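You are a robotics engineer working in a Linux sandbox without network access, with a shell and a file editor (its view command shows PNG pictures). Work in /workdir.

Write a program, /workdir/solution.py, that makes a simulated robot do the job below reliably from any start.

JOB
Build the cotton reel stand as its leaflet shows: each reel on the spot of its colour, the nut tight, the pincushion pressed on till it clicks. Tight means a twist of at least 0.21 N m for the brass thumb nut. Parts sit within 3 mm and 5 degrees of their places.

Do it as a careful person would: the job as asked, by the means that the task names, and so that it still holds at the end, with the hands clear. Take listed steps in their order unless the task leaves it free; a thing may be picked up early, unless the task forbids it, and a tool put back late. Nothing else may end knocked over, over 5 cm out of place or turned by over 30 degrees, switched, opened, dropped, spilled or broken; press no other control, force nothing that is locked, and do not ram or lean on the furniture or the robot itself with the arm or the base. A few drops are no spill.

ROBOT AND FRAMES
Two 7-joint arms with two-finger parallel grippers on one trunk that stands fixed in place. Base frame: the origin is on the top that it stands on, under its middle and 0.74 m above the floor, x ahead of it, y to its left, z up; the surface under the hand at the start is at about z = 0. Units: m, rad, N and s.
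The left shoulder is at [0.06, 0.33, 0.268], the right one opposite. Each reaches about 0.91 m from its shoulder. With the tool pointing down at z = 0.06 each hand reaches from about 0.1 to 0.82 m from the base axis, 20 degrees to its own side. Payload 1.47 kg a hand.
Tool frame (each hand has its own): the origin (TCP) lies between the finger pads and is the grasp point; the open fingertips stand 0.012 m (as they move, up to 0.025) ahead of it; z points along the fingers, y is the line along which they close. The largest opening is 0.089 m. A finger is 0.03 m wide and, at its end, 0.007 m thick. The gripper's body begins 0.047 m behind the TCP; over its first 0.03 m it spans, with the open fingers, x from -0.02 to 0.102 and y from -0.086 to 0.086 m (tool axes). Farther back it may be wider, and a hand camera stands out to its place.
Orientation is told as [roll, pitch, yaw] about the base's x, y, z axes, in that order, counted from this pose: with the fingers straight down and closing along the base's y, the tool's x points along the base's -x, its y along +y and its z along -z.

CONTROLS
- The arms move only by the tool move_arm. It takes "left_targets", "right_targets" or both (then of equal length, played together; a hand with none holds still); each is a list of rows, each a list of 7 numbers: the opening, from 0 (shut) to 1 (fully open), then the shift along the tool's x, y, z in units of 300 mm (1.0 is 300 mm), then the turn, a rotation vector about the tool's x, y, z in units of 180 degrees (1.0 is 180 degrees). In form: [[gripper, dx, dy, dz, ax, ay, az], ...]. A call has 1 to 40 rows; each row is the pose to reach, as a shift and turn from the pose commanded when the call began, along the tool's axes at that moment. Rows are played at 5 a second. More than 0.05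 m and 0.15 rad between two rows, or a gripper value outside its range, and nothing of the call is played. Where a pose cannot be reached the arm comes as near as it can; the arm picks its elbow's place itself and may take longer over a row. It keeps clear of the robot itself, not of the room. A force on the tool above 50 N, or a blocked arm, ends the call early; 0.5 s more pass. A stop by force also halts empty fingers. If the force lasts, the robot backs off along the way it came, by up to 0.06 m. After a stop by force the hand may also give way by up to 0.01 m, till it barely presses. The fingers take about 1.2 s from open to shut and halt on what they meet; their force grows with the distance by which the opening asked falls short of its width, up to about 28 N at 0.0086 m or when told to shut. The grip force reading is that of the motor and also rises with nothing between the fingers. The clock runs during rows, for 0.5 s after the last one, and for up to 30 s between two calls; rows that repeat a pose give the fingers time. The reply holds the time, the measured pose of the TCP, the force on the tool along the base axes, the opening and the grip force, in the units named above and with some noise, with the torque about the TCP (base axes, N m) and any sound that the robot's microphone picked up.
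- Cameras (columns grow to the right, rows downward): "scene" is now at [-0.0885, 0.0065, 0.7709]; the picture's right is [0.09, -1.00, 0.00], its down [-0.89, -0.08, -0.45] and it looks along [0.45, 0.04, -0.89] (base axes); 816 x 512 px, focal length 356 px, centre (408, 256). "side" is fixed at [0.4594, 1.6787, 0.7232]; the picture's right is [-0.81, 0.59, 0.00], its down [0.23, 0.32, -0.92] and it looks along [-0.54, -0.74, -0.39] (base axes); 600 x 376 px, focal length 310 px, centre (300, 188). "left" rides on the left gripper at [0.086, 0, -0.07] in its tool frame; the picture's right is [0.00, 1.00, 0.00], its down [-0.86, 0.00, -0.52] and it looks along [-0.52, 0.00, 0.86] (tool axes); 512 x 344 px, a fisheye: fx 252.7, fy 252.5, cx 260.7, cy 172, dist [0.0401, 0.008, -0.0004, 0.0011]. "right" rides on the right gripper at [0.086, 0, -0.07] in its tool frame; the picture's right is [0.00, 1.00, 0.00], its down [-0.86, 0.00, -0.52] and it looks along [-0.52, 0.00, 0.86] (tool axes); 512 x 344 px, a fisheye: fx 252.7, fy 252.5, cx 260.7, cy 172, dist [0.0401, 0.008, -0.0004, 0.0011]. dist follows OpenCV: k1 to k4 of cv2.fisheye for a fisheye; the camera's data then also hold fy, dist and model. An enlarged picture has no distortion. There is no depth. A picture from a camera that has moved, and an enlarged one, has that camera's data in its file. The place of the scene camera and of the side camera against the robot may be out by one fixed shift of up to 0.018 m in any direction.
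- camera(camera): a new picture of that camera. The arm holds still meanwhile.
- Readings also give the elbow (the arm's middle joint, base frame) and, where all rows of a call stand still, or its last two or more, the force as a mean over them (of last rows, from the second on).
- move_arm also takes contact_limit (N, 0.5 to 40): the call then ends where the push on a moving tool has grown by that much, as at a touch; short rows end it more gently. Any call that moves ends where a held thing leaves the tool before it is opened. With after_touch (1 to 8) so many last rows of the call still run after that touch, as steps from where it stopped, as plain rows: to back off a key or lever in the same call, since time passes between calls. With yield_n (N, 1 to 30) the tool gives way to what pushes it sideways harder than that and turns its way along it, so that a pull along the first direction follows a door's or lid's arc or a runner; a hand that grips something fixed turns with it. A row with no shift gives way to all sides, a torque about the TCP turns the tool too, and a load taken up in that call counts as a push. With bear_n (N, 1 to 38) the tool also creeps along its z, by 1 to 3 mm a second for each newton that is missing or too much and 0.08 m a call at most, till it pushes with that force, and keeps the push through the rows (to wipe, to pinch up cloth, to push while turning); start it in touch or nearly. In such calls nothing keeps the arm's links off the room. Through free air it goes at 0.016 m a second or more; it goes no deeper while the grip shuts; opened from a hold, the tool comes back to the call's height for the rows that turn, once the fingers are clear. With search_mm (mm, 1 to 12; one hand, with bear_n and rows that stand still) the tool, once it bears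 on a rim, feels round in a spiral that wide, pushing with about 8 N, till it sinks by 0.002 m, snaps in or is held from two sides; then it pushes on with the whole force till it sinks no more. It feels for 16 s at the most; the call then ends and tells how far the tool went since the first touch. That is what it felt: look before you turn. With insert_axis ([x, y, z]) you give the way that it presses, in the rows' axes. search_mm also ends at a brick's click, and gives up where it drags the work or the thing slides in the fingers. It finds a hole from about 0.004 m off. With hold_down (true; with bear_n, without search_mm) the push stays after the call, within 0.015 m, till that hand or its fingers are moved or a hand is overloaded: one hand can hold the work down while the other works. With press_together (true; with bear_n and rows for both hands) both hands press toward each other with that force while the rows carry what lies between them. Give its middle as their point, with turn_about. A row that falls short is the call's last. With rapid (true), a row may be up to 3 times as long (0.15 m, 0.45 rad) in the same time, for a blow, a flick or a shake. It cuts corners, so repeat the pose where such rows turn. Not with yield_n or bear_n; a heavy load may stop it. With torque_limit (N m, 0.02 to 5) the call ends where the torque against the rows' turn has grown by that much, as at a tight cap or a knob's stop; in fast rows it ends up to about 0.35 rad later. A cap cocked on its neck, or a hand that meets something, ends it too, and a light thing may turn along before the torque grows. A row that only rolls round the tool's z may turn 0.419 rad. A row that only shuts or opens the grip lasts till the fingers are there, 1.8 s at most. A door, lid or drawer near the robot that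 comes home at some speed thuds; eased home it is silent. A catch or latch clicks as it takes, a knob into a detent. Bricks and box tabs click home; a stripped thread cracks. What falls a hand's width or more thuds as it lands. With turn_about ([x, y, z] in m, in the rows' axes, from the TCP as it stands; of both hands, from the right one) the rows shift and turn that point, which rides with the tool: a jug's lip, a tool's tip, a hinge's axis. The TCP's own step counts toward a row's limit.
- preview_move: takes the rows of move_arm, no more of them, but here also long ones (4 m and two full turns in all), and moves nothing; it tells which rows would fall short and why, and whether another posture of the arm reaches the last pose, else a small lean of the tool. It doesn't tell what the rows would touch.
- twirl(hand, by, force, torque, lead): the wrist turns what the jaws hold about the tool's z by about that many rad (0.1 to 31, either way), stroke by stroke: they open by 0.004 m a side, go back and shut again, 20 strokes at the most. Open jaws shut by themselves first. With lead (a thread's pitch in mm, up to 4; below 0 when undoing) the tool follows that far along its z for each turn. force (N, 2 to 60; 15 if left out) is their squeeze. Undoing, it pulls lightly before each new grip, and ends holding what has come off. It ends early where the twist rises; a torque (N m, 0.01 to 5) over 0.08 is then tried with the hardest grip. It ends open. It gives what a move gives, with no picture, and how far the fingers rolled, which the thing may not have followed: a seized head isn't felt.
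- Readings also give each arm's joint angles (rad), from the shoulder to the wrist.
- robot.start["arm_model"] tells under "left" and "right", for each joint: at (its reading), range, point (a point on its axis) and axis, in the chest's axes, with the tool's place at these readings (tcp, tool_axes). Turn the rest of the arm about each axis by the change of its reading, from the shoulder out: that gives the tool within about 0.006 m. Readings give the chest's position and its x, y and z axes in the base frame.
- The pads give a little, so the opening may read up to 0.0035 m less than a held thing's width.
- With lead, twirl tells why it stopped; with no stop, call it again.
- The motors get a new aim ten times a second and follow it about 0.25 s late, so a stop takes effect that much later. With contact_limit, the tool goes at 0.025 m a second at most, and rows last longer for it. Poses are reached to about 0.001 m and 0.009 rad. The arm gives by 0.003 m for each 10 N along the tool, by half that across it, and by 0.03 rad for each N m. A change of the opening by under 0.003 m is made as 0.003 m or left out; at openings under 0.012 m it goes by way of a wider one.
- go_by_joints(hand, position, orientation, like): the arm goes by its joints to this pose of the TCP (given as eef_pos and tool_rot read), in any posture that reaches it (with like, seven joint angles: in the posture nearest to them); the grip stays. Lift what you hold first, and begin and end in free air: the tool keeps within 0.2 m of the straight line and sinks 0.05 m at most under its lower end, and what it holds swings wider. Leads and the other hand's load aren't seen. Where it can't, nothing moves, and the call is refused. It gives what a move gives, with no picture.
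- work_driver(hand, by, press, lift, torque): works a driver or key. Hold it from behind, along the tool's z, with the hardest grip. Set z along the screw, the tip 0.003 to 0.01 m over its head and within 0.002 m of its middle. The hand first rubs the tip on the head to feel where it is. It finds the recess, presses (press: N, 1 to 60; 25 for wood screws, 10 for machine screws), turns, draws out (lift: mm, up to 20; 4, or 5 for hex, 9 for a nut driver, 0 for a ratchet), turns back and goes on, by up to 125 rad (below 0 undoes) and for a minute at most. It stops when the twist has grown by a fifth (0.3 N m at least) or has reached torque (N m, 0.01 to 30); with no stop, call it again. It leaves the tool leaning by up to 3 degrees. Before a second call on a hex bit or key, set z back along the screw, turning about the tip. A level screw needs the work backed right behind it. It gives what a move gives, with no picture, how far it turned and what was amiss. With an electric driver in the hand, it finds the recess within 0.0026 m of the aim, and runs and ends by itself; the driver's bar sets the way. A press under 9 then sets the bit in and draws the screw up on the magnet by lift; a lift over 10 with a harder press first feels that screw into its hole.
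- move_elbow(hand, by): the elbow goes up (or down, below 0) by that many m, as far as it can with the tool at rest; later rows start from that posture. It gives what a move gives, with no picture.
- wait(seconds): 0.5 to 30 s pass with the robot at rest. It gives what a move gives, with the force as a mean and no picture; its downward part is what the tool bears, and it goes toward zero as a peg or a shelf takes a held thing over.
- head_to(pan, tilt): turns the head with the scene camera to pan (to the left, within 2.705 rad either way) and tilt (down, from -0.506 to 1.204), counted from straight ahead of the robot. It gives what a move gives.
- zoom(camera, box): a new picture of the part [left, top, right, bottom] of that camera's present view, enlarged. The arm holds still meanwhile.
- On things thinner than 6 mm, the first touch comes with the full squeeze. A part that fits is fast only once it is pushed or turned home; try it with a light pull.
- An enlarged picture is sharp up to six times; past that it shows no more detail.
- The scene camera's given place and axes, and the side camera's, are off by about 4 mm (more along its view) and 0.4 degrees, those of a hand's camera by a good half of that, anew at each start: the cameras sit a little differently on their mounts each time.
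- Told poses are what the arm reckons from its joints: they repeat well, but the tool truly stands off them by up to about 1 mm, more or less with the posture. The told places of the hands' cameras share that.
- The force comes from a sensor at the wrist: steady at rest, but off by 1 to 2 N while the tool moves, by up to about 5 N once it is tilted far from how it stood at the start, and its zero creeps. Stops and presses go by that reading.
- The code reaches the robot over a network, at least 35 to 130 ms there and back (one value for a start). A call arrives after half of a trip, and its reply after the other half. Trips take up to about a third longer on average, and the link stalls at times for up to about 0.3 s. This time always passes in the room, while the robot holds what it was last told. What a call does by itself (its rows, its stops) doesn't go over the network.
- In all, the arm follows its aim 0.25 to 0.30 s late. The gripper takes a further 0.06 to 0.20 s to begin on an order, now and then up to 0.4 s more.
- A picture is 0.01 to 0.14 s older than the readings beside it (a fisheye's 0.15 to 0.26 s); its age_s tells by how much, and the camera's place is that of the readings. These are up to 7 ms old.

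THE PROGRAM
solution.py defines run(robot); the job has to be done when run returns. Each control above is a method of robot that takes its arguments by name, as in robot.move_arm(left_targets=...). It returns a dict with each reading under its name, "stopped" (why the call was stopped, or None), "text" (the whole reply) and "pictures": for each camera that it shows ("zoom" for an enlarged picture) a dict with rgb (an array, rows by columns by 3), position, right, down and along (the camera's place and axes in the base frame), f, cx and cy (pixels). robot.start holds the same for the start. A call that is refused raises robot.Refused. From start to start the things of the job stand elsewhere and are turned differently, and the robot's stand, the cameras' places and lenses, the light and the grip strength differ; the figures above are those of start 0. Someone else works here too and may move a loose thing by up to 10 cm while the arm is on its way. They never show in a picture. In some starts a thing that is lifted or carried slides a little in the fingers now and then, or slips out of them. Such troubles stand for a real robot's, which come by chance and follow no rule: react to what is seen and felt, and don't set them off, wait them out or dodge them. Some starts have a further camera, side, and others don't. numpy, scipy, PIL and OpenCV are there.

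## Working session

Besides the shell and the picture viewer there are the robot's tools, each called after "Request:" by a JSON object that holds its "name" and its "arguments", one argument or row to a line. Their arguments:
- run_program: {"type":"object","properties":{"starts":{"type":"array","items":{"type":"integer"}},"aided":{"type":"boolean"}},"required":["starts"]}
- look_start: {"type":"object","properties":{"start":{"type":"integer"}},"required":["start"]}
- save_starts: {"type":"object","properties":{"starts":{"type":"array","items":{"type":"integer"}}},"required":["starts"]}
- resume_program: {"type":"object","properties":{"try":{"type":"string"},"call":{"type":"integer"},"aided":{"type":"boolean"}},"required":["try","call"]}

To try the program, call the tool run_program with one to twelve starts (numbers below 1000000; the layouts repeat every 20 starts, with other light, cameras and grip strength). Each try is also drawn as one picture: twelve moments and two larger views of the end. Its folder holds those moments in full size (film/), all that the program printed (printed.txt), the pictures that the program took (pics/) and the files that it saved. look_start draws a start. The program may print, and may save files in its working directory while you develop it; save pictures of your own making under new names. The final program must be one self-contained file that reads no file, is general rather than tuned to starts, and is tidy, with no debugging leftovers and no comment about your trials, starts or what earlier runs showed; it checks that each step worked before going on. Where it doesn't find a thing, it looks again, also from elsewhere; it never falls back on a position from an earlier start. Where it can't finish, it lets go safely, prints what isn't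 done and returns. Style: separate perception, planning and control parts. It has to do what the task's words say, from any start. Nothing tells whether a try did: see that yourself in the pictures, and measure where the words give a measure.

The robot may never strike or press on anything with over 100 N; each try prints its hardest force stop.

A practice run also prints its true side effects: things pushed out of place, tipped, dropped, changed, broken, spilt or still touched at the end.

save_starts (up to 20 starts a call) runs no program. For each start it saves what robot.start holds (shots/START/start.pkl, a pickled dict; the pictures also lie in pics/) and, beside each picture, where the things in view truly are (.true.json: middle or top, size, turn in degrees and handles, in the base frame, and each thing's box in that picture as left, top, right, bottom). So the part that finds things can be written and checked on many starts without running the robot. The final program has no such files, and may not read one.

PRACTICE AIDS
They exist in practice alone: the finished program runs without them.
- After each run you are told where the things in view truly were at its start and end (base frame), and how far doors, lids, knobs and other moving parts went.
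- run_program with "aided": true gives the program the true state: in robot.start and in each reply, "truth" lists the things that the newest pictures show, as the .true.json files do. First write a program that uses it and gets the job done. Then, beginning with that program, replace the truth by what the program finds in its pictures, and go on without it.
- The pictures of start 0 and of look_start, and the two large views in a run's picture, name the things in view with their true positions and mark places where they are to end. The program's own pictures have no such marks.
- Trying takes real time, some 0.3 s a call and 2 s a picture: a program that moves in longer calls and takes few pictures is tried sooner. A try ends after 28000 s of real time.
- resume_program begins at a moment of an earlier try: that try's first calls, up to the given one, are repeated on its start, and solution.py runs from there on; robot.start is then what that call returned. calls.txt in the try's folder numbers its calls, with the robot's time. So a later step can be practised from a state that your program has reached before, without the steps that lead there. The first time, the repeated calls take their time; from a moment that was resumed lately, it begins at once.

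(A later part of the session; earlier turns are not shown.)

```bash
cd /workdir && cat src/40_task.py
```

```text
# ======================================================================================
# The job
# ======================================================================================

ATTEMPTS = 7
RELAYS = 5                                      # moves that may be needed to get at one part
REFUSALS = 8                                    # ways that are offered to the robot in a row
PARKED, LOOKOUT = (0.7, 0.48), (-0.35, 0.55)    # how far out and how high an idle arm is
EASY_REACH, BUILDING_REACH = 0.35, 0.58         # from the shoulder to the stand
STAND_SURROUND = 0.2                            # within this, the stand may hem a part in
TOUCH_FORCE, SLIDE_FORCE = 8.0, 10.0
PRESS_FORCES = (22.0, 30.0, 38.0)
PUSH_WIDTH = 0.013                              # the fingertips straddle the rod
HEIGHT_TOLERANCE, TWIST_TOLERANCE = 0.003, 0.04
NUT_TORQUE = 0.32


class Unfinished(Exception):
    """The job can't be taken any further."""


def to_seat(world, arm, held):
    return seatings(held, world.seat(held.shape)) if arm.calibrated else []


class Job:
    """Builds the stand step by step. Between two steps both arms are parked."""

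    def __init__(self, robot):
        self.link = Link(robot)
        self.head = Head(self.link)
        self.arms = [Arm(self.link, side) for side in ("left", "right")]
        self.world = World()
        self.tight = self.pressed = False

    def build(self):
        self.look_round()
        for shape in LOOSE_PARTS:
            self.persist(self.clear_ahead, shape)
        for shape in LOOSE_PARTS:
            self.persist(self.mount, shape)
            if shape in (TIER, NUT):
                self.persist(self.square_tier)
            if shape is NUT:
                self.persist(self.tighten)
        self.persist(self.press_home)

    def undone(self):
        left = [f"the {shape.name} is not in its place" for shape in self.world.loose()]
        return (left + ["the nut is not tight"] * (not self.tight)
                + ["the pincushion is not pressed on"] * (not self.pressed))

    def persist(self, step, *arguments):
        """Repeats a step till it works."""
        for arm in self.arms:
            arm.refused.clear()
        for _ in range(ATTEMPTS):
            try:
                return step(*arguments)
            except Mishap as mishap:
                print(f"Trying again: {mishap}.")
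                self.withdraw()
        raise Unfinished(f"{ATTEMPTS} attempts at one step failed")

    # ---- Getting about ---------------------------------------------------------------

    def other(self, arm):
        return self.arms[1 - self.arms.index(arm)]

    def arms_by_ease(self):
        """The arms, from the one that has the stand most easily in reach."""
        base = self.world.parts[BASE].origin
        return sorted(self.arms, key=lambda arm: abs(arm.chain.reach(base) - EASY_REACH))

    def builders(self):
        return [arm for arm in self.arms_by_ease() if arm.calibrated]

    def obstacles(self, arm, without=None, world=None):
        return Obstacles.of(world or self.world, arm.chain, self.other(arm).posture,
                            arm.held.shape if arm.held else without, arm.refused)

    def planner(self, arm):
        width = open_width(arm.held, RELEASE_CLEARANCE) if arm.held else arm.opening
        return Planner(arm.chain, self.obstacles(arm), width, arm.held)

    def go(self, arm, targets):
        """Takes the arm to above the best of the targets; returns the way, or None."""
        for _ in range(REFUSALS):
            way = next(self.planner(arm).ways(arm.posture, arm.pose, targets), None)
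            if way is None or arm.follow(way):
                return way
        return None

    def rest(self, arm, place=PARKED):
        targets = rest_poses(arm.chain, *place)
        if not any(arm.pose.is_near(target.pose) for target in targets):
            if not self.go(arm, targets):
                raise Mishap(f"the {arm.side} arm has no way to its rest")
        level = self.planner(arm).level_elbow(arm.posture)
        if level and abs(arm.posture.joints[2]) > 0.15:
            arm.take_posture(level)

    def rest_both(self, place=PARKED):
        """Parks both arms, first the one whose hand is lower."""
        for arm in sorted(self.arms, key=lambda arm: arm.pose.origin[2]):
            self.rest(arm, place)

    def withdraw(self):
        """After a mishap, takes the hands up and away from whatever they were at."""
        for arm in self.arms:
            try:
                if arm.held and not arm.holds(arm.held):
                    self.world.note_drop(arm.pose.carry(arm.held).resting_on(0.0))
                    arm.held = None
                if not arm.held and arm.width == 0:
                    arm.set_width(arm.opening + 2 * RELEASE_CLEARANCE)
                if arm.pose.origin[2] < 0.22:
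                    arm.rise(min(0.22 - arm.pose.origin[2], LOOK_RISE))
                if not arm.held:
                    self.rest(arm)
            except Mishap as mishap:
                print(f"While withdrawing: {mishap}.")

    # ---- Finding things --------------------------------------------------------------

    def look_round(self):
        """Learns the room, finds every part and calibrates the cameras."""
        self.persist(self.find_room)
        self.persist(self.find_base)
        for arm in self.arms:
            self.persist(self.calibrate, arm)
        self.persist(self.align_head)
        self.persist(self.rest_both)
        for shape in LOOSE_PARTS:
            if shape not in self.world.parts:
                self.persist(self.sweep, shape)

    def find_room(self):
        for pan in (-0.12, -0.35, 0.1):
            self.head.aim(pan)
            self.world.read_room(self.head.look())
            if self.world.walls:
                return
        raise Unfinished("the ends of the table can't be seen")

    def survey(self):
        """A sharp picture of the table from the head, with the arms out of its way."""
        self.rest_both(LOOKOUT)
        self.world.read_room(self.head.look())
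        right = max(self.world.walls[1], -0.75)
        return self.head.look_closely(np.array([(x, y, 0.0) for x in (0.0, 0.68)
                                                for y in (right, 0.6)]))

    def find_base(self):
        self.world.read_table(self.head.view_of(self.survey()))
        if BASE not in self.world.parts:
            self.sweep(BASE)

    def align_head(self):
        """Corrects the told place of the head's camera by the base, and reads the table anew."""
        picture, base = self.survey(), self.world.parts[BASE]
        view = self.head.view_of(picture)
        for seen, score in sightings(view, resting_poses(BASE)):
            shift = base.origin - fit_resting(view, seen, loose_height=True).body.origin
            if score > SEEN and np.linalg.norm(shift) < 0.03:
                self.head.shift = shift
        self.world.read_table(self.head.view_of(picture))

    def calibrate(self, arm):
        """Finds how the hand's camera sits on its mount, from views of the bare base.

        An arm that is too far from the base for that only hands parts over.
        """
        self.find_lost()
        far = arm.chain.reach(self.world.parts[BASE].origin) > BUILDING_REACH
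        if far and arm is not self.arms_by_ease()[0]:
            return
        self.rest(self.other(arm))
        views, fits = [], []
        for quarter in range(4):
            base = self.world.parts[BASE]
            if not self.go(arm, calibration_viewpoints(arm.chain, base, quarter)):
                continue
            view = arm.look(ball(base.middle, 1.25 * BASE.radius))
            if self.world.spot(view, [BASE]):
                views.append(view)
                fits.append(fit_resting(view, self.world.parts[BASE], loose_height=True))
        if len(views) < 2:
            self.world.lost.add(BASE)
            raise Mishap(f"the {arm.side} hand did not see the base twice")
        mount_error, base, miss = calibrate(views, fits)
        if miss > 0.0005:
            raise Mishap(f"the {arm.side} hand's views of the base disagree")
        arm.mount_error, arm.calibrated = mount_error, True
        self.world.note(base)

    def find_lost(self):
        """Looks for parts that have gone from their places: from the head, then with the hands.

        Any other part that does not show upright may have been knocked over.
        """
        world = self.world
        if world.lost:
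            world.fallen |= world.lost
            view, wanted = self.head.view_of(self.survey()), {*world.lost, *world.loose()}
            unseen = wanted - world.spot(view, wanted)
            if unseen - world.fallen:
                world.fallen |= unseen
                world.spot(view, wanted)
            while world.lost:
                self.sweep(next(iter(world.lost)))
            self.rest_both()

    def sweep(self, shape):
        """Looks over the table with the hands, first where the arms hide it from the head."""
        near = [arm.chain.shoulder * [1.5, 1.4, 0.0] for arm in self.arms]
        if shape in self.world.parts:
            near = [self.world.parts[shape].origin]
        for point in search_points(self.world, near):
            for arm in sorted(self.arms, key=lambda arm: arm.chain.reach(point)):
                self.rest(self.other(arm))
                if self.go(arm, viewpoints(point, YAWS[::2], 0.3, 0.13)):
                    view = arm.look(ball(point, 0.3))
                    if shape in self.world.spot(view, {shape, *self.world.loose()}):
                        return self.rest(arm)
                    break
        raise Unfinished(f"the {shape.name} can't be found")

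    # ---- Taking a part ---------------------------------------------------------------

    def holder(self):
        return next((arm for arm in self.arms if arm.held), None)

    def plan_fetch(self, world, shape, destinations):
        """The best way to a part from which an arm can go on to destinations(arm, held).

        Returns the arm and its way, or None.
        """
        body = world.parts[shape]
        obstacles = {arm: self.obstacles(arm, shape, world) for arm in self.arms}
        options = itertools.product((FINGER_CLEARANCE, RELEASE_CLEARANCE), grasps(body))
        for clearance, group in options:
            ways = {arm: way_to_fetch(arm.chain, obstacles[arm], arm.posture, body, group,
                                      clearance, partial(destinations, arm)) for arm in self.arms}
            if any(ways.values()):
                return min((item for item in ways.items() if item[1]), key=lambda i: i[1].cost)
        return None

    def fetch(self, shape, destinations):
        """Takes a part with an arm that can go on to destinations(arm, held); None if none can."""
        for _ in range(REFUSALS):
            plan = self.plan_fetch(self.world, shape, destinations)
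            if plan is None:
                return None
            arm, way = plan
            arm.set_width(way.opening)
            if arm.follow(way):
                self.grasp(arm, self.world.parts[shape], way.target)
                return arm
            self.rest(arm)
        raise Mishap(f"the robot refused every way to the {shape.name}")

    def grasp(self, arm, expected, planned):
        """From above a part, looks at it, goes down and grips it."""
        shape, world = expected.shape, self.world
        if shape not in world.spot(arm.look(ball(expected.middle, 0.12)), world.loose()):
            world.lost.add(shape)
            raise Mishap(f"the {shape.name} is not where it was")
        body = world.parts[shape]
        target = min(itertools.chain(*grasps(body)), key=lambda pose: sum(pose.gap_to(planned)))
        planner = Planner(arm.chain, self.obstacles(arm, shape), arm.width)
        if not target.is_near(planned, 0.02, 0.2) or planner.crowding(target, 0.001) == np.inf:
            raise Mishap(f"things round the {shape.name} have moved")
        arm.travel(line(arm.pose, target.shifted(UP * 0.055)))
        if arm.feel_towards(target, TOUCH_FORCE)["stopped"]:
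            raise Mishap(f"the fingers met something beside the {shape.name}")
        self.measure_between_fingers(arm, body)
        arm.set_width(0.0)
        if not arm.holds(in_hand(target, body)):
            raise Mishap(f"the fingers did not close on the {shape.name}")
        arm.held = self.measure_between_fingers(arm, body)
        arm.rise(LOOK_RISE)

    def measure_between_fingers(self, arm, body):
        view = arm.look(ball(body.middle, 1.5 * max(body.shape.radius, body.shape.height / 2)))
        fit = fit_resting(view, body)
        if fit.support < TRACKED or not fit.body.is_near(body, 0.007):
            raise Mishap(f"the {body.shape.name} is not between the fingers")
        return in_hand(view.tool, fit.body)

    def carry(self, shape, destinations):
        """Takes a part to above one of destinations(arm, held); returns the way, or None."""
        arm = self.holder() or self.fetch(shape, destinations)
        return arm and self.go(arm, destinations(arm, arm.held))

    def move_aside(self, shape):
        """Puts a part on a free spot, upright if that can be done; tells whether it could."""
        world = self.world
        spots = free_spots(shape, world, self.obstacles(self.arms_by_ease()[0]),
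                           [arm.chain for arm in self.arms])
        for lean in (0.0,) if world.parts[shape].upright else (0.0, *shape.leans):
            way = self.carry(shape, lambda _, held: set_downs(held, spots, lean))
            if way:
                arm = self.holder()
                arm.travel(line(arm.pose, way.target.shifted(UP * 0.03)))
                arm.feel_towards(way.target.shifted(UP * -0.003), TOUCH_FORCE / 2)
                world.note(arm.pose.carry(arm.held).resting_on(0.0))
                arm.let_go(FINGER_CLEARANCE)
                arm.rise(LOOK_RISE)
                self.rest(arm)
                return True
        return False

    def make_room(self, shape):
        """Moves a part to where it is easier to take, or else a part that is in its way."""
        self.find_lost()
        arm = self.holder()
        shapes = [arm.held.shape] if arm else [shape, *self.world.neighbours(shape)]
        if not any(map(self.move_aside, shapes)):
            if not arm:
                self.world.lost.add(shape)
            raise Mishap(f"the {shapes[0].name} can't be moved")

    def will_be_hemmed_in(self, shape):
        """Whether the stand, built up to this part's turn, will leave no way to take it."""
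        future = self.world.at_turn_of(shape)
        apart = np.linalg.norm(future.parts[shape].origin - future.parts[BASE].origin)
        return apart < STAND_SURROUND and not self.plan_fetch(future, shape,
                                                              partial(to_seat, future))

    def clear_ahead(self, shape):
        """Moves a part away from the stand while that is still possible."""
        for _ in range(RELAYS):
            self.find_lost()
            if self.holder() or self.will_be_hemmed_in(shape):
                self.make_room(shape)
            else:
                break

    # ---- Putting a part in its place -------------------------------------------------

    def bring(self, shape):
        """Takes a part to above its pin, if need be by way of free spots; returns the way."""
        for _ in range(RELAYS):
            arm = self.holder()
            way = (not arm or arm.held.shape is shape) and self.carry(shape, partial(to_seat, self.world))
            if way:
                return way
            self.make_room(shape)
        raise Mishap(f"neither arm can bring the {shape.name} to its place")

    def mount(self, shape):
        """Puts a part on its pin, unless it has slipped on to it, and checks that it is there."""
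        world = self.world
        if shape in world.mounted:
            return self.rest_both()
        if shape in world.lost and BASE not in world.lost:
            aside = np.linalg.norm((world.parts[shape].origin - world.seat(shape).origin)[:2])
            if aside < 0.02 and self.is_in_place(self.builders()[0], shape):
                return self.rest_both()
        self.find_lost()
        way, arm = self.bring(shape), self.holder()
        self.link.heard_click = False
        self.slide_down(arm, self.line_up(arm, way))
        arm.let_go(RELEASE_CLEARANCE)
        world.note_drop(world.seat(shape))
        arm.rise(LOOK_RISE if shape is not COLUMN else 0.11)
        if not self.is_in_place(arm, shape):
            raise Mishap(f"the {shape.name} is not in its place")
        return self.rest_both()

    def line_up(self, arm, way):
        """Over the pin, measures both the stand and the held part; returns where to let go."""
        shape, world = arm.held.shape, self.world
        if not arm.holds(arm.held):
            raise Mishap(f"the {shape.name} slipped out of the fingers")
        foot = way.target.carry(arm.held).origin[2]
        view = arm.look(np.vstack([world.parts[HOST[shape]].rim_points(),
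                                   arm.pose.carry(arm.held).rim_points()]))
        fit = fit_held(view, arm.held)
        if fit.support > TRACKED and not view.tool.carry(arm.held).is_near(fit.body, 0.001, 0.03):
            arm.held = in_hand(view.tool, fit.body)
        self.track(view, HOST[shape], arm.held)
        goal = seating(arm.held, world.seat(shape).at_height(foot), way.target.yaw)
        arm.travel(line(arm.pose, goal.shifted(UP * (entry_height(shape) + 0.005 - foot))))
        return goal

    def track(self, view, host, held=None):
        """Makes sure that the stand is where it was, and measures it anew."""
        if not self.world.track(view, host, held):
            if not self.world.spot(view, [BASE]):
                self.world.lost.add(BASE)
            raise Mishap("the stand is not where it was")

    def slide_down(self, arm, goal):
        """Lowers the held part on its pin and feels for the way where it catches."""
        for _ in range(4):
            arm.feel_towards(goal, SLIDE_FORCE)
            if not arm.holds(arm.held):
                raise Mishap(f"the {arm.held.shape.name} slipped out of the fingers")
            if arm.measured_pose.origin[2] < goal.origin[2] + HEIGHT_TOLERANCE:
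                return
            arm.feel_round()
            goal = arm.pose.at_height(goal.origin[2])
        raise Mishap(f"the {arm.held.shape.name} does not slide down")

    def inspect(self, arm, shape, height):
        """A part on its pin, seen from several sides till it shows at this height; or None."""
        world, body = self.world, None
        seat = world.seat(shape)
        points = np.vstack([world.parts[HOST[shape]].rim_points(), seat.rim_points()])
        overhead = shape is not COLUMN and np.linalg.norm(arm.pose.origin - seat.origin) < 0.15
        for third in range(-1 if overhead else 0, 3):
            if third < 0 or self.go(arm, inspection_viewpoints(seat, third)):
                body = world.confirm(arm.look(points), seat.at_height(height)) or body
                if body and body.origin[2] < height + HEIGHT_TOLERANCE:
                    break
        return body

    def is_in_place(self, arm, shape):
        """Checks in pictures that a part sits on its pin; one that hangs high gets a push."""
        world = self.world
        height = THREAD_START if shape is NUT else world.seat(shape).origin[2]
        body = self.inspect(arm, shape, height)
        if body and body.origin[2] > height + HEIGHT_TOLERANCE:
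            self.push_on(self.stand_over(body, PUSH_WIDTH), body, SLIDE_FORCE)
            raise Mishap(f"the {shape.name} hung on its pin")
        if body:
            world.mounted.add(shape)
            world.note(body.at_height(height))
        return body is not None

    # ---- Fastening -------------------------------------------------------------------

    def stand_over(self, body, width, grip=None):
        """Brings a hand, opened this wide, right over a part on the stand; returns the arm.

        From there the pads can go straight down to the z of a grip, if one is given.
        """
        shape = body.shape
        height = max(body.origin[2] + shape.height, entry_height(shape)) + 0.035
        for arm in self.builders():
            self.rest(self.other(arm))
            arm.set_width(width)
            end = self.world.seat(shape).at_height(grip or height).origin
            if self.go(arm, [Target(tool_pose(end, yaw), 0.0, height - end[2]) for yaw in YAWS]):
                self.track(arm.look(self.world.parts[HOST[shape]].rim_points()), HOST[shape])
                top = self.world.seat(shape).at_height(height - 0.01).origin
                arm.travel([tool_pose(top, arm.pose.yaw)])
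                return arm
        raise Mishap(f"neither arm can stand over the {shape.name}")

    def push_on(self, arm, body, force):
        """Pushes on a part's top with the fingertips, and lifts them off again."""
        start = arm.pose
        touching = start.at_height(body.origin[2] + body.shape.height + FINGER_TIP)
        arm.travel(line(start, touching.shifted(UP * 0.005)))
        arm.feel_towards(touching.shifted(UP * -0.015), force, step=0.002)
        arm.travel(line(arm.pose, start))

    def grip_on_stand(self, body):
        """Brings a hand's open fingers round a part on the stand; returns the arm."""
        shape, grip = body.shape, body.origin[2] + body.shape.grip_height
        arm = self.stand_over(body, shape.grip_width + 2 * RELEASE_CLEARANCE, grip)
        if arm.feel_towards(arm.pose.at_height(grip + PAD[2]), TOUCH_FORCE)["stopped"]:
            raise Mishap(f"the fingers met something beside the {shape.name}")
        return arm

    def square_tier(self):
        """Turns the tier, by its hub or by a reel, till its spots line up with the base's."""
        world = self.world
        self.find_lost()
        if abs(world.tier_twist()) < TWIST_TOLERANCE:
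            return
        handle = next(iter(world.riders(TIER)), world.parts[TIER])
        arm = self.grip_on_stand(handle)
        back = partial(Frame.turned, rotation=turn(UP * -world.tier_twist()),
                       pivot=world.seat(TIER).origin)
        arm.set_width(0.0)
        arm.travel(line(arm.pose, back(arm.pose)))
        arm.set_width(handle.shape.grip_width + 2 * RELEASE_CLEARANCE)
        world.note(back(world.parts[TIER]))
        arm.rise(0.06)
        self.track(arm.look(world.parts[TIER].rim_points()), TIER)
        if abs(world.tier_twist()) > TWIST_TOLERANCE:
            raise Mishap("the upper tier is still turned")
        self.rest(arm)

    def press_home(self):
        """Presses the pincushion on till it clicks."""
        self.find_lost()
        cushion = self.world.parts[CUSHION]
        arm = self.stand_over(cushion, PUSH_WIDTH)
        for force in PRESS_FORCES:
            if not self.link.heard_click:
                self.push_on(arm, cushion, force)
        if not self.link.heard_click:
            raise Mishap("the pincushion did not click")
        self.pressed = True
        self.rest(arm)

    def tighten(self):
        """Runs the nut down its thread till it takes the torque."""
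        world = self.world
        self.find_lost()
        arm = self.grip_on_stand(world.parts[NUT])
        took_torque = arm.screw_down(NUT_TORQUE)
        arm.rise(0.06)
        nut = self.inspect(arm, NUT, ON_THE_ROD[NUT])
        if nut:
            world.note(nut.at_height(max(nut.origin[2], ON_THE_ROD[NUT])))
        if not (took_torque and nut and nut.origin[2] < ON_THE_ROD[NUT] + HEIGHT_TOLERANCE):
            raise Mishap("the nut is not tight yet")
        self.tight = True
        self.rest(arm)

    def let_go_safely(self):
        """Stands whatever is held on the table and takes the hands away."""
        arm = self.holder()
        try:
            if arm:
                self.make_room(arm.held.shape)
        except Mishap as mishap:
            print(f"Could not set the part down: {mishap}.")
        self.withdraw()


def run(robot):
    job = Job(robot)
    try:
        job.build()
    except Unfinished as reason:
        job.let_go_safely()
        print(f"Stopped because {reason}. Not done: {'; '.join(job.undone())}.")
    else:
        print("The stand is built.")
```

```bash
cd /workdir && cat src/20_planning.py
```

```text
# ======================================================================================
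# Planning
# ======================================================================================

ROW_SHIFT, ROW_TURN = 0.042, 0.14               # the most that one row moves the tool
TOUCH_MARGIN = 0.0025                           # kept from things beside a grasp
SWING_MARGIN = 0.02                             # kept from things while travelling
FIXTURE_MARGIN = 4 * TOUCH_MARGIN                          # kept from the walls and the robot itself
SWING_FLOOR = 0.095                             # long ways stay above all loose parts
FINGER_CLEARANCE = 0.008                        # on each side of a part that is to be taken
RELEASE_CLEARANCE = 0.004
PAD_REACH = 0.009                               # how far off their middle the pads may grip
LOOK_RISE = 0.09                                # above a grasp, the hand looks at the part
HOVER_GAP = 0.018                               # between a held part and the tip of its pin
SET_GAP = 0.001                                 # a part is let go this high above its seat
ELBOW_RANGE = (0.75, 3.02)                      # neither stretched out nor folded up
MOST_SWIVEL = 0.45                              # of the third joint
WRIST = np.array([0.0, 0.0, -0.247])            # in the tool's frame
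YAWS = np.arange(24) * np.pi / 12


# ---- The arm's kinematics ------------------------------------------------------------

class Posture(NamedTuple):
    joints: np.ndarray
    tool: Frame
    points: np.ndarray                          # a point on each joint's axis
    axes: np.ndarray

    def links(self):
        """Spheres (x, y, z, radius) that hold the arm from above its shoulder to the hand."""
        (_, shoulder, upper, elbow, _, wrist, flange), axes = self.points, self.axes
        forearm = wrist + axes[4] * ((elbow - wrist) @ axes[4])
        spheres = [(shoulder + 0.65 * (upper - shoulder), 0.06), (upper, 0.06),
                   (elbow + 0.055 * axes[3], 0.06), (elbow - 0.055 * axes[3], 0.06),
                   (wrist + 0.04 * axes[5], 0.05), (wrist - 0.04 * axes[5], 0.05), (flange, 0.04)]
        spheres += [(forearm + t * (wrist - forearm), 0.055) for t in (0.3, 0.45, 0.6, 0.8)]
        spheres += [(forearm + 0.27 * (wrist - forearm) + side * axes[3], 0.05)
                    for side in (-0.065, 0.065)]
        spheres += [(self.tool.point([0, 0, z]), 0.044) for z in (-0.19, -0.225, -0.26)]
        return np.array([[*centre, radius] for centre, radius in spheres])

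    def outline(self):
        """Spheres that hold the whole arm with its shoulder and its hand."""
        shoulder, across = self.points[1], self.axes[1]
        spheres = [(shoulder + t * across + rise * (self.points[2] - shoulder), 0.065)
                   for t in (-0.07, 0.0, 0.07) for rise in (0.0, 0.35)]
        spheres += [(self.tool.point(local), radius) for local, radius in (
            ((0, 0, -0.11), 0.065), ((0.09, 0, -0.085), 0.04),
            ((0, 0.045, -0.045), 0.05), ((0, -0.045, -0.045), 0.05), ((0, 0, -0.01), 0.05))]
        return np.vstack([self.links(), [[*centre, radius] for centre, radius in spheres]])


class Chain:
    """The joints of one arm."""

    def __init__(self, model, chest):
        self.rest = np.array(model["at"])
        self.low, self.high = np.transpose(model["range"]) + [[0.05], [-0.05]]
        self.low[3], self.high[3] = ELBOW_RANGE
        self.points = np.add(model["point"], chest)
        self.axes = model["axis"] / np.linalg.norm(model["axis"], axis=1, keepdims=True)
        self.tool = Frame(np.add(model["tcp"], chest), np.transpose(model["tool_axes"]))
        self.shoulder = self.points[1]

    def posture(self, joints):
        rotation, shift = np.eye(3), np.zeros(3)
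        points, axes = np.empty((7, 3)), np.empty((7, 3))
        for k, angle in enumerate(joints - self.rest):
            points[k], axes[k] = rotation @ self.points[k] + shift, rotation @ self.axes[k]
            rotation = rotation @ turn(self.axes[k] * angle)
            shift = points[k] - rotation @ self.points[k]
        return Posture(joints, Frame(shift, rotation).carry(self.tool), points, axes)

    def follow(self, posture, pose, swivel=None):
        """The posture that the least joint motion gives for a pose nearby, or None.

        This is how the arm itself follows rows. A swivel fixes the third joint.
        """
        before = posture.joints
        for _ in range(3):
            tool = posture.tool
            jacobian = np.vstack([np.cross(posture.axes, tool.origin - posture.points).T,
                                  posture.axes.T, np.eye(7)[2] * (swivel is not None)])
            error = np.concatenate([pose.origin - tool.origin,
                                    rotation_vector(pose.axes @ tool.axes.T),
                                    [(swivel or 0.0) - posture.joints[2]]])
            step = np.linalg.solve(jacobian.T @ jacobian + 1e-6 * np.eye(7), jacobian.T @ error)
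            posture = self.posture(posture.joints + step)
        joints = posture.joints
        within = np.all((joints >= np.minimum(self.low, before - 0.01))
                        & (joints <= np.maximum(self.high, before + 0.01)))
        smooth = abs(joints - before).max() < 0.6
        reached = np.linalg.norm(posture.tool.origin - pose.origin) < 0.001
        return posture if within and smooth and reached else None

    def bearing(self, point):
        return np.arctan2(*(point - self.shoulder)[1::-1])

    def reach(self, point):
        return np.linalg.norm((point - self.shoulder)[..., :2], axis=-1)


# ---- Obstacles -----------------------------------------------------------------------

def surface_points(boxes, spacing):
    points = []
    for low, high in boxes:
        lines = [np.linspace(a, b, 1 + int(np.ceil((b - a) / spacing))) for a, b in zip(low, high)]
        grid = np.stack(np.meshgrid(*lines), -1).reshape(-1, 3)
        on_face = np.isclose(grid[:, :2], low[:2]) | np.isclose(grid[:, :2], high[:2])
        points.append(grid[on_face.any(1) | np.isclose(grid[:, 2], high[2])])
    return np.vstack(points)


@lru_cache(maxsize=None)
def hand_points(opening, spacing):
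    return surface_points(HAND_BOXES + finger_boxes(opening), spacing)


@dataclass(frozen=True)
class Obstacles:
    """What one arm has to keep clear of."""
    things: np.ndarray                          # posts round the parts
    clutter: np.ndarray                         # posts round whatever else lies on the table
    leaflets: list
    walls: tuple
    robot_posts: np.ndarray
    other_arm: np.ndarray                       # spheres
    refused: tuple = ()                         # poses that the robot would not go to

    @classmethod
    def of(cls, world, chain, other_arm, without=None, refused=()):
        things = [post for shape, body in world.parts.items() if shape is not without
                  for post in body.posts()]
        robot_posts = [(0, 0, 0.055, 0.06), (0, 0, 0.04, 0.9)] + [
            (*shoulder[:2], *size) for shoulder in (chain.shoulder, other_arm.points[1])
            for size in ((0.062, 0.03), (0.052, 0.32))]
        return cls(np.reshape(things, (-1, 4)), world.clutter, world.leaflets, world.walls,
                   np.array(robot_posts), other_arm.outline(), tuple(refused))

    def with_body(self, body):
        return replace(self, things=np.vstack([self.things, body.posts()]))

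    def on_table(self, points, radii=0.0, horizon=0.03):
        """The distance to each thing on the table that is within the horizon."""
        far = horizon + np.max(radii)
        low, high = points.min(0) - far, points.max(0) + far
        result = [[horizon], [(leaflet_distances(foot, points) - radii).min() - 0.01
                              for foot in self.leaflets]]
        for posts in (self.things, self.clutter):
            near = posts[np.all((posts[:, :2] + posts[:, 2:3] > low[:2])
                                & (posts[:, :2] - posts[:, 2:3] < high[:2]), axis=1)
                         & (posts[:, 3] > low[2])]
            if len(near):
                lower = points[:, 2] <= max(near[:, 3].max() + far, points[:, 2].min())
                distances = post_distances(near, points[lower],
                                           np.broadcast_to(radii, lower.shape)[lower])
                result.append(distances if posts is self.things else [distances.min()])
        return np.concatenate(result)

    def to_fixtures(self, points, radii=0.0):
        """The distance to the walls and the robot, less what is uncertain about each."""
        ahead, right = self.walls
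        to_walls = np.minimum(ahead - points[:, 0], points[:, 1] - right) - 0.017
        to_arm = (cdist(points, self.other_arm[:, :3]) - self.other_arm[:, 3]).min(1) - 0.02
        return min((np.minimum(to_walls, to_arm) - radii).min(),
                   post_distances(self.robot_posts, points, radii).min() + 0.001)


# ---- Ways from pose to pose ----------------------------------------------------------

def line(start, goal, step=ROW_SHIFT):
    """The poses on the straight way to the goal, without the start."""
    distance, angle = start.gap_to(goal)
    count = max(1, int(np.ceil(max(distance / step, angle / ROW_TURN))))
    spin = rotation_vector(start.axes.T @ goal.axes)
    return [Frame(start.origin + t * (goal.origin - start.origin), start.axes @ turn(t * spin))
            for t in np.arange(1, count + 1) / count]


def tool_pose(pad_point, yaw, tilt=0.0, pad=PAD):
    """The tool with its pads at a point. A tilt above 0 lowers the camera's side."""
    axes = turn(UP * yaw) @ TOOL_DOWN @ turn([0.0, -tilt, 0.0])
    return Frame(pad_point - axes @ pad, axes)


class Target(NamedTuple):
    """A pose for the tool, to be reached straight down from this far above it."""
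    pose: Frame
    cost: float = 0.0
    rise: float = 0.0


class Way(NamedTuple):
    """Travel to a pose above the target; from there the hand can go straight down to it."""
    steps: list
    above: Frame
    target: Frame
    posture: Posture                            # above the target
    cost: float
    opening: float                              # that there is room for


class Planner:
    """Finds ways for one arm, with its fingers at some opening and perhaps a part in them."""

    def __init__(self, chain, obstacles, opening, held=None):
        self.chain, self.obstacles, self.opening = chain, obstacles, opening
        self.fine, self.coarse = (hand_points(round(opening, 3), s) for s in (0.007, 0.016))
        self.load = held.rim_points() if held else np.empty((0, 3))

    def crowding(self, pose, margin=TOUCH_MARGIN):
        """How tight a pose is for the hand: 0 in the open, infinite where it would touch."""
        points = pose.point(self.coarse)
        if points[:, 2].min() < 0.0005 or self.obstacles.to_fixtures(points) < 4 * margin:
            return np.inf
        distances = self.obstacles.on_table(pose.point(self.fine))
        if distances.min() < margin:
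            return np.inf
        return float((np.clip(1 - distances / 0.025, 0, 1) ** 3).sum())

    def trace(self, posture, poses, swivel=np.inf):
        """The steps along the poses and the last posture, or None if the arm can't or mustn't.

        A step is a pose, or a posture that brings back an elbow which has drifted aside by
        more than the swivel.
        """
        least, steps = min(FIXTURE_MARGIN, self.room_left(posture) - 0.002), []
        for pose in poses:
            posture = self.chain.follow(posture, pose)
            if posture is None or self.room_left(posture) < least:
                return None
            steps.append(pose)
            level = self.level_elbow(posture) if abs(posture.joints[2]) > swivel else None
            if level:
                posture = level
                steps.append(level)
        return steps, posture

    def room_left(self, posture):
        spheres = posture.links()
        centres, radii = spheres[:, :3], spheres[:, 3]
        return min(self.obstacles.to_fixtures(centres, radii),
                   self.obstacles.to_fixtures(posture.tool.point(self.coarse)),
                   self.obstacles.on_table(centres, radii).min(), (centres[:, 2] - radii).min())

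    def level_elbow(self, posture):
        """The posture for the same pose with the arm in one upright plane, or None."""
        points = posture.tool.point(np.vstack([self.coarse, self.load]))
        if min(points[:, 2].min(), self.obstacles.on_table(points).min()) < 0.029:
            return None
        for swivel in np.linspace(posture.joints[2], 0.0, 9)[1:]:
            posture = self.chain.follow(posture, posture.tool, swivel)
            if posture is None or self.room_left(posture) < FIXTURE_MARGIN:
                return None
        return posture

    def yaw_change(self, posture, goal):
        """The turn about the vertical, to the goal's yaw, that keeps the wrist within range."""
        start, end = (self.chain.bearing(pose.point(WRIST)) for pose in (posture.tool, goal))
        changes = wrap(goal.yaw - posture.tool.yaw) + np.array([0, 2, -2]) * np.pi
        rolls = posture.joints[6] + np.sign(posture.axes[6, 2]) * (changes - end + start)
        best = abs(rolls).argmin()
        return changes[best], rolls[best]

    def swing(self, start, goal, yaw_change):
        """Closely spaced poses that take the wrist round the shoulder; every third is a row."""
        chain = self.chain
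        ends = np.array([(chain.bearing(p), chain.reach(p), p[2])
                         for p in (start.point(WRIST), goal.point(WRIST))])
        lean = rotation_vector((turn(UP * yaw_change) @ start.axes).T @ goal.axes)

        def pose_at(t):
            bearing, reach, z = ends[0] + t * (ends[1] - ends[0])
            wrist = chain.shoulder * [1, 1, 0] + reach * heading(bearing) + UP * z
            axes = turn(UP * t * yaw_change) @ start.axes @ turn(t * lean)
            return Frame(wrist - axes @ WRIST, axes)

        tenths = [pose_at(t).gap_to(pose_at(t + 0.1)) for t in (0.0, 0.45, 0.9)]
        rows = int(10 * np.max(np.divide(tenths, (ROW_SHIFT, ROW_TURN)))) + 1
        return [pose_at(t) for t in np.linspace(0, 1, 3 * rows + 1)]

    def crossings(self, start, goal, yaw_change):
        """Yields ways up, across and down again that clear the table's things, the lowest first."""
        travel = np.linalg.norm((goal.origin - start.origin)[:2]) + 0.1 * abs(yaw_change)
        margin = min(SWING_MARGIN, TOUCH_MARGIN + 0.3 * travel)
        floor = SWING_FLOOR if travel > 0.05 else 0.0
        cloud = np.vstack([self.coarse, self.load])

        def is_free(pose):
            points = pose.point(cloud)
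            return points[:, 2].min() > floor and self.obstacles.on_table(points).min() > margin

        lowest = min(start.origin[2], goal.origin[2])
        for height in np.arange(lowest, max(lowest, 0.42) + 0.01, 0.025):
            first, last = (p.at_height(max(p.origin[2], height)) for p in (start, goal))
            if not (is_free(first) and is_free(last)):
                continue
            across = self.swing(first, last, yaw_change)
            if all(map(is_free, across)):
                before = line(start, first) + [first] if height > start.origin[2] else []
                after = [last] + line(last, goal) if height > goal.origin[2] else []
                yield before + across[3::3] + after

    def route(self, posture, start, goal):
        """The steps and the last posture of a way to the goal that the arm can take, or None."""
        yaw_change, _ = self.yaw_change(posture, goal)
        for poses in itertools.islice(self.crossings(start, goal, yaw_change), 2):
            traced = self.trace(posture, poses, MOST_SWIVEL)
            if traced:
                return traced
        return None

    def ways(self, posture, start, targets, most=40):
        """Yields ways to the targets, from the best on."""
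        ranked = []
        for pose, cost, rise in targets:
            yaw_change, roll = self.yaw_change(posture, pose)
            cost += 0.03 * abs(yaw_change) + 0.5 * max(0.0, abs(roll) - 2.5)
            if self.within_reach(pose) and not any(map(pose.is_near, self.obstacles.refused)):
                ranked.append((cost + self.crowding(pose), len(ranked), pose, rise))
        for cost, _, pose, rise in sorted(ranked)[:most]:
            above = pose.shifted(UP * rise)
            route = self.route(posture, start, above) if cost < np.inf else None
            if route and self.trace(route[1], line(above, pose)):
                yield Way(route[0], above, pose, route[1], cost, self.opening)

    def within_reach(self, pose):
        """A quick test by the distance of the wrist from the shoulder."""
        to_wrist = pose.point(WRIST) - self.chain.shoulder
        along = to_wrist @ pose.axes[:, 2]
        beside = np.sqrt(max(to_wrist @ to_wrist - along ** 2, 0.0)) - 0.076
        return 0.145 < np.hypot(along, beside) < 0.635


# ---- Where to put the hand -----------------------------------------------------------

def grasp_pose(body, point, yaw, tilt, offset=None):
    """The tool with its pads at a point of a resting part, or as near as the fingertips allow.

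    The offset is the part's x between the pads; without one, it is near their lower edge.
    """
    pad = PAD + [offset or np.clip(0.016 * np.sin(tilt), -0.008, 0.008), 0.0, 0.0]
    tips = 0.015 * abs(np.sin(tilt)) - pad[0] * np.sin(tilt) + (FINGER_TIP - pad[2]) * np.cos(tilt)
    return tool_pose(point + UP * max(body.bottom + tips + 0.003 - point[2], 0.0), yaw, tilt, pad)


def grasps(body):
    """Groups of like tool poses that take a resting part, from the best group on.

    Leaning and offset grasps reach parts close to other things. A part that lies on its side is
    best taken near one end and at a slant, so that a quarter turn of the hand stands it up. Where
    its sides are hemmed in, it is taken by its ends, or askew.
    """
    shape, axis = body.shape, body.axes[:, 2]
    tilts = (0.0, -0.3, 0.3, -0.6, 0.58, -0.9)
    styles = [(tilt, None) for tilt in tilts] + [(0.0, -PAD_REACH)]
    styles += [(tilt, PAD_REACH if tilt <= 0 else -PAD_REACH) for tilt in tilts]
    if abs(axis[2]) > 0.95:
        point = body.point(UP * shape.grip_height)
        return [[grasp_pose(body, point, yaw, *style) for yaw in YAWS] for style in styles]
    yaw, to_end = np.arctan2(axis[1], axis[0]), axis * max(shape.height / 2 - 0.008, 0.0)
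    by_sides = [[grasp_pose(body, body.middle - end * np.sign(tilt) * to_end,
                            yaw + np.pi * (end < 0), tilt) for end in (1, -1)]
                for tilt in (0.6, -1.05, 0.35, 0.0, -0.3, -0.6)]
    skews = [(0.5, 1.5), (1 / 6, 5 / 6, 7 / 6, 11 / 6), (1 / 3, 2 / 3, 4 / 3, 5 / 3)]
    return by_sides + [[grasp_pose(body, body.middle, yaw + skew * np.pi, *style) for skew in some]
                       for style in styles for some in skews]


def is_square(held):
    """Whether the fingers are on the round sides of a part that is given in the tool's frame."""
    return abs(held.axes[1, 2]) < 0.2


def gripped_width(held):
    """How far apart the fingers stand on a part that is given in the tool's frame."""
    shape, skew = held.shape, abs(held.axes[1, 2])
    if is_square(held):
        return shape.grip_width
    return shape.height * skew + shape.grip_width * np.sqrt(max(1 - skew ** 2, 0.0))


def open_width(held, clearance):
    return min(gripped_width(held) + 2 * clearance, FULL_OPENING)


def in_hand(tool, body):
    """The body in the tool's frame; of two like ends, the one nearer the hand is its top."""
    held = tool.inverse().carry(body)
    return held.facing(held.middle - UP)


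def setting(held, foot, yaw, lean=0.0):
    """The tool's pose, at this yaw, that has the held part on a point, upright or leaning."""
    axis = TOOL_DOWN @ held.axes[:, 2]
    hinge = np.cross(axis, UP) + [0.0, 1e-9, 0.0]
    excess = np.arctan2(np.linalg.norm(hinge), axis[2]) - lean
    axes = turn(UP * yaw) @ turn(hinge / np.linalg.norm(hinge) * excess) @ TOOL_DOWN
    return Frame(foot - axes @ held.origin, axes)


def seating(held, seat, yaw):
    """The tool's pose that puts the held part on its seat; the tier decides the yaw itself."""
    pose = setting(held, seat.origin, yaw)
    if held.shape.pins:
        pose = pose.turned(turn(UP * (seat.yaw - pose.carry(held).yaw)), seat.origin)
    return pose


def entry_height(shape):
    """The z at which a part's foot meets the tip of its pin."""
    if shape in ON_THE_ROD:
        return ROD_TIP
    return BASE_PIN_TIP if HOST[shape] is BASE else ON_THE_ROD[TIER] + TIER_PIN_TIP


def seatings(held, seat):
    """Targets at which the held part is let go on its pin.

    The column, whose rod meets the palm, and a reel held at a slant slide the last of the way.
    """
    shape = held.shape
    floor = THREAD_START if shape is NUT else seat.origin[2]
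    slide = 0.03 if shape is COLUMN else 0.012 if shape in SPOT_COLOUR else 0.002
    gaps = np.arange(SET_GAP, slide, 0.005)
    return [Target(seating(held, seat.at_height(floor + gap), yaw), 60 * gap,
                   entry_height(shape) + HOVER_GAP - floor - gap)
            for yaw in YAWS[:1 if shape.pins else None] for gap in gaps if is_square(held)]


def free_spots(shape, world, obstacles, chains):
    """The best places at which to put a part down, with their costs: open, in both arms' reach."""
    spots = np.array([(x, y, 0.0) for x in np.arange(0.14, 0.6, 0.02)
                      for y in np.arange(-0.3, 0.31, 0.02)])
    reaches = np.array([chain.reach(spots) for chain in chains])
    strain = np.clip(np.maximum(0.25 - reaches, reaches - 0.52), 0, None).sum(0)
    room = np.array([min(obstacles.on_table(spot[None], horizon=0.12).min(),
                         obstacles.to_fixtures(spot[None]),
                         post_distances(world.clutter, spot[None]).min(initial=1.0) - 0.1)
                     for spot in spots]) - max(shape.radius, shape.height / 2)
    costs = np.where(room > 0.02, 1 + 20 * strain - 10 * np.minimum(room, 0.07), np.inf)
    best = []
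    for k in np.argsort(costs):
        if len(best) < 6 and all(np.linalg.norm(spots[k] - spot) > 0.035 for spot, _ in best):
            best.append((spots[k], costs[k]))
    return best


def set_downs(held, spots, lean=0.0):
    """Targets at which the held part is let go on a free spot."""
    if not (lean or is_square(held)):
        return []
    targets = []
    for (spot, cost), yaw in itertools.product(spots, YAWS[::2]):
        pose = setting(held, spot, yaw, lean)
        body = pose.carry(held)
        shift = (spot - body.middle) * [1, 1, 0] + UP * (SET_GAP - body.bottom)
        targets.append(Target(pose.shifted(shift), cost, LOOK_RISE))
    return targets


def way_to_fetch(chain, obstacles, posture, body, group, clearance, destinations):
    """The way to the best of some grasps from which the arm can go on to destinations(held)."""
    held = in_hand(group[0], body)
    if not destinations(held):
        return None
    at_grasp = obstacles.with_body(body) if body.upright else obstacles
    fetcher = Planner(chain, at_grasp, open_width(held, clearance))
    ways = fetcher.ways(posture, posture.tool, [Target(pose, 0.0, LOOK_RISE) for pose in group])
    for way in itertools.islice(ways, 12 if body.shape.pins else 2):
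        held = in_hand(way.target, body)
        carrier = Planner(chain, obstacles, open_width(held, RELEASE_CLEARANCE), held)
        for onward in carrier.ways(way.posture, way.above, destinations(held), most=12):
            farthest = max(chain.reach(w.target.origin) for w in (way, onward))
            return way._replace(cost=way.cost + onward.cost + 2 * farthest)
    return None


def viewpoints(point, yaws, height, behind, cost=0.0):
    """Targets from which the camera sees a point that is this far ahead of the fingers."""
    return [Target(tool_pose(point * [1, 1, 0] + UP * height - behind * heading(yaw), yaw), cost)
            for yaw in yaws]


def inspection_viewpoints(seat, third):
    """Targets that see a part on the stand at a slant, from one of three sides."""
    yaws, top = YAWS[8 * third:8 * third + 8:2], seat.origin[2] + seat.shape.height
    return (viewpoints(seat.origin, yaws, top + 0.05, 0.11)
            + viewpoints(seat.origin, yaws, 0.26, 0.05, 1.0))


def calibration_viewpoints(chain, base, quarter):
    """Targets that see the base from one of four sides, from two heights in turn."""
    yaws = chain.bearing(base.origin) + (quarter + 0.5) * np.pi / 2 + np.array([0.0, -0.3, 0.3])
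    return (viewpoints(base.origin, yaws, 0.13, 0.11) * (quarter % 2)
            + viewpoints(base.origin, yaws, 0.23, 0.0, 1.0)
            + viewpoints(base.origin, yaws, 0.23, 0.08, 1.0))


def search_points(world, near):
    """Points all over the table, from those closest to any of the given places on."""
    points = [np.array([x, y, 0.0]) for x in (0.1, 0.32, 0.54)
              for y in np.arange(0.5, world.walls[1], -0.2)]
    return sorted(points, key=lambda point: cdist([point], near).min())


def rest_poses(chain, outward, height):
    """High targets near the shoulder, turned out by about this angle."""
    side = np.sign(chain.shoulder[1])
    return [Target(tool_pose(chain.shoulder * [1, 1, 0] + 0.27 * heading(side * (outward - less))
                             + UP * height, yaw), less)
            for less in (0.0, 0.2, 0.4, 0.6) for yaw in YAWS[::2]]
```

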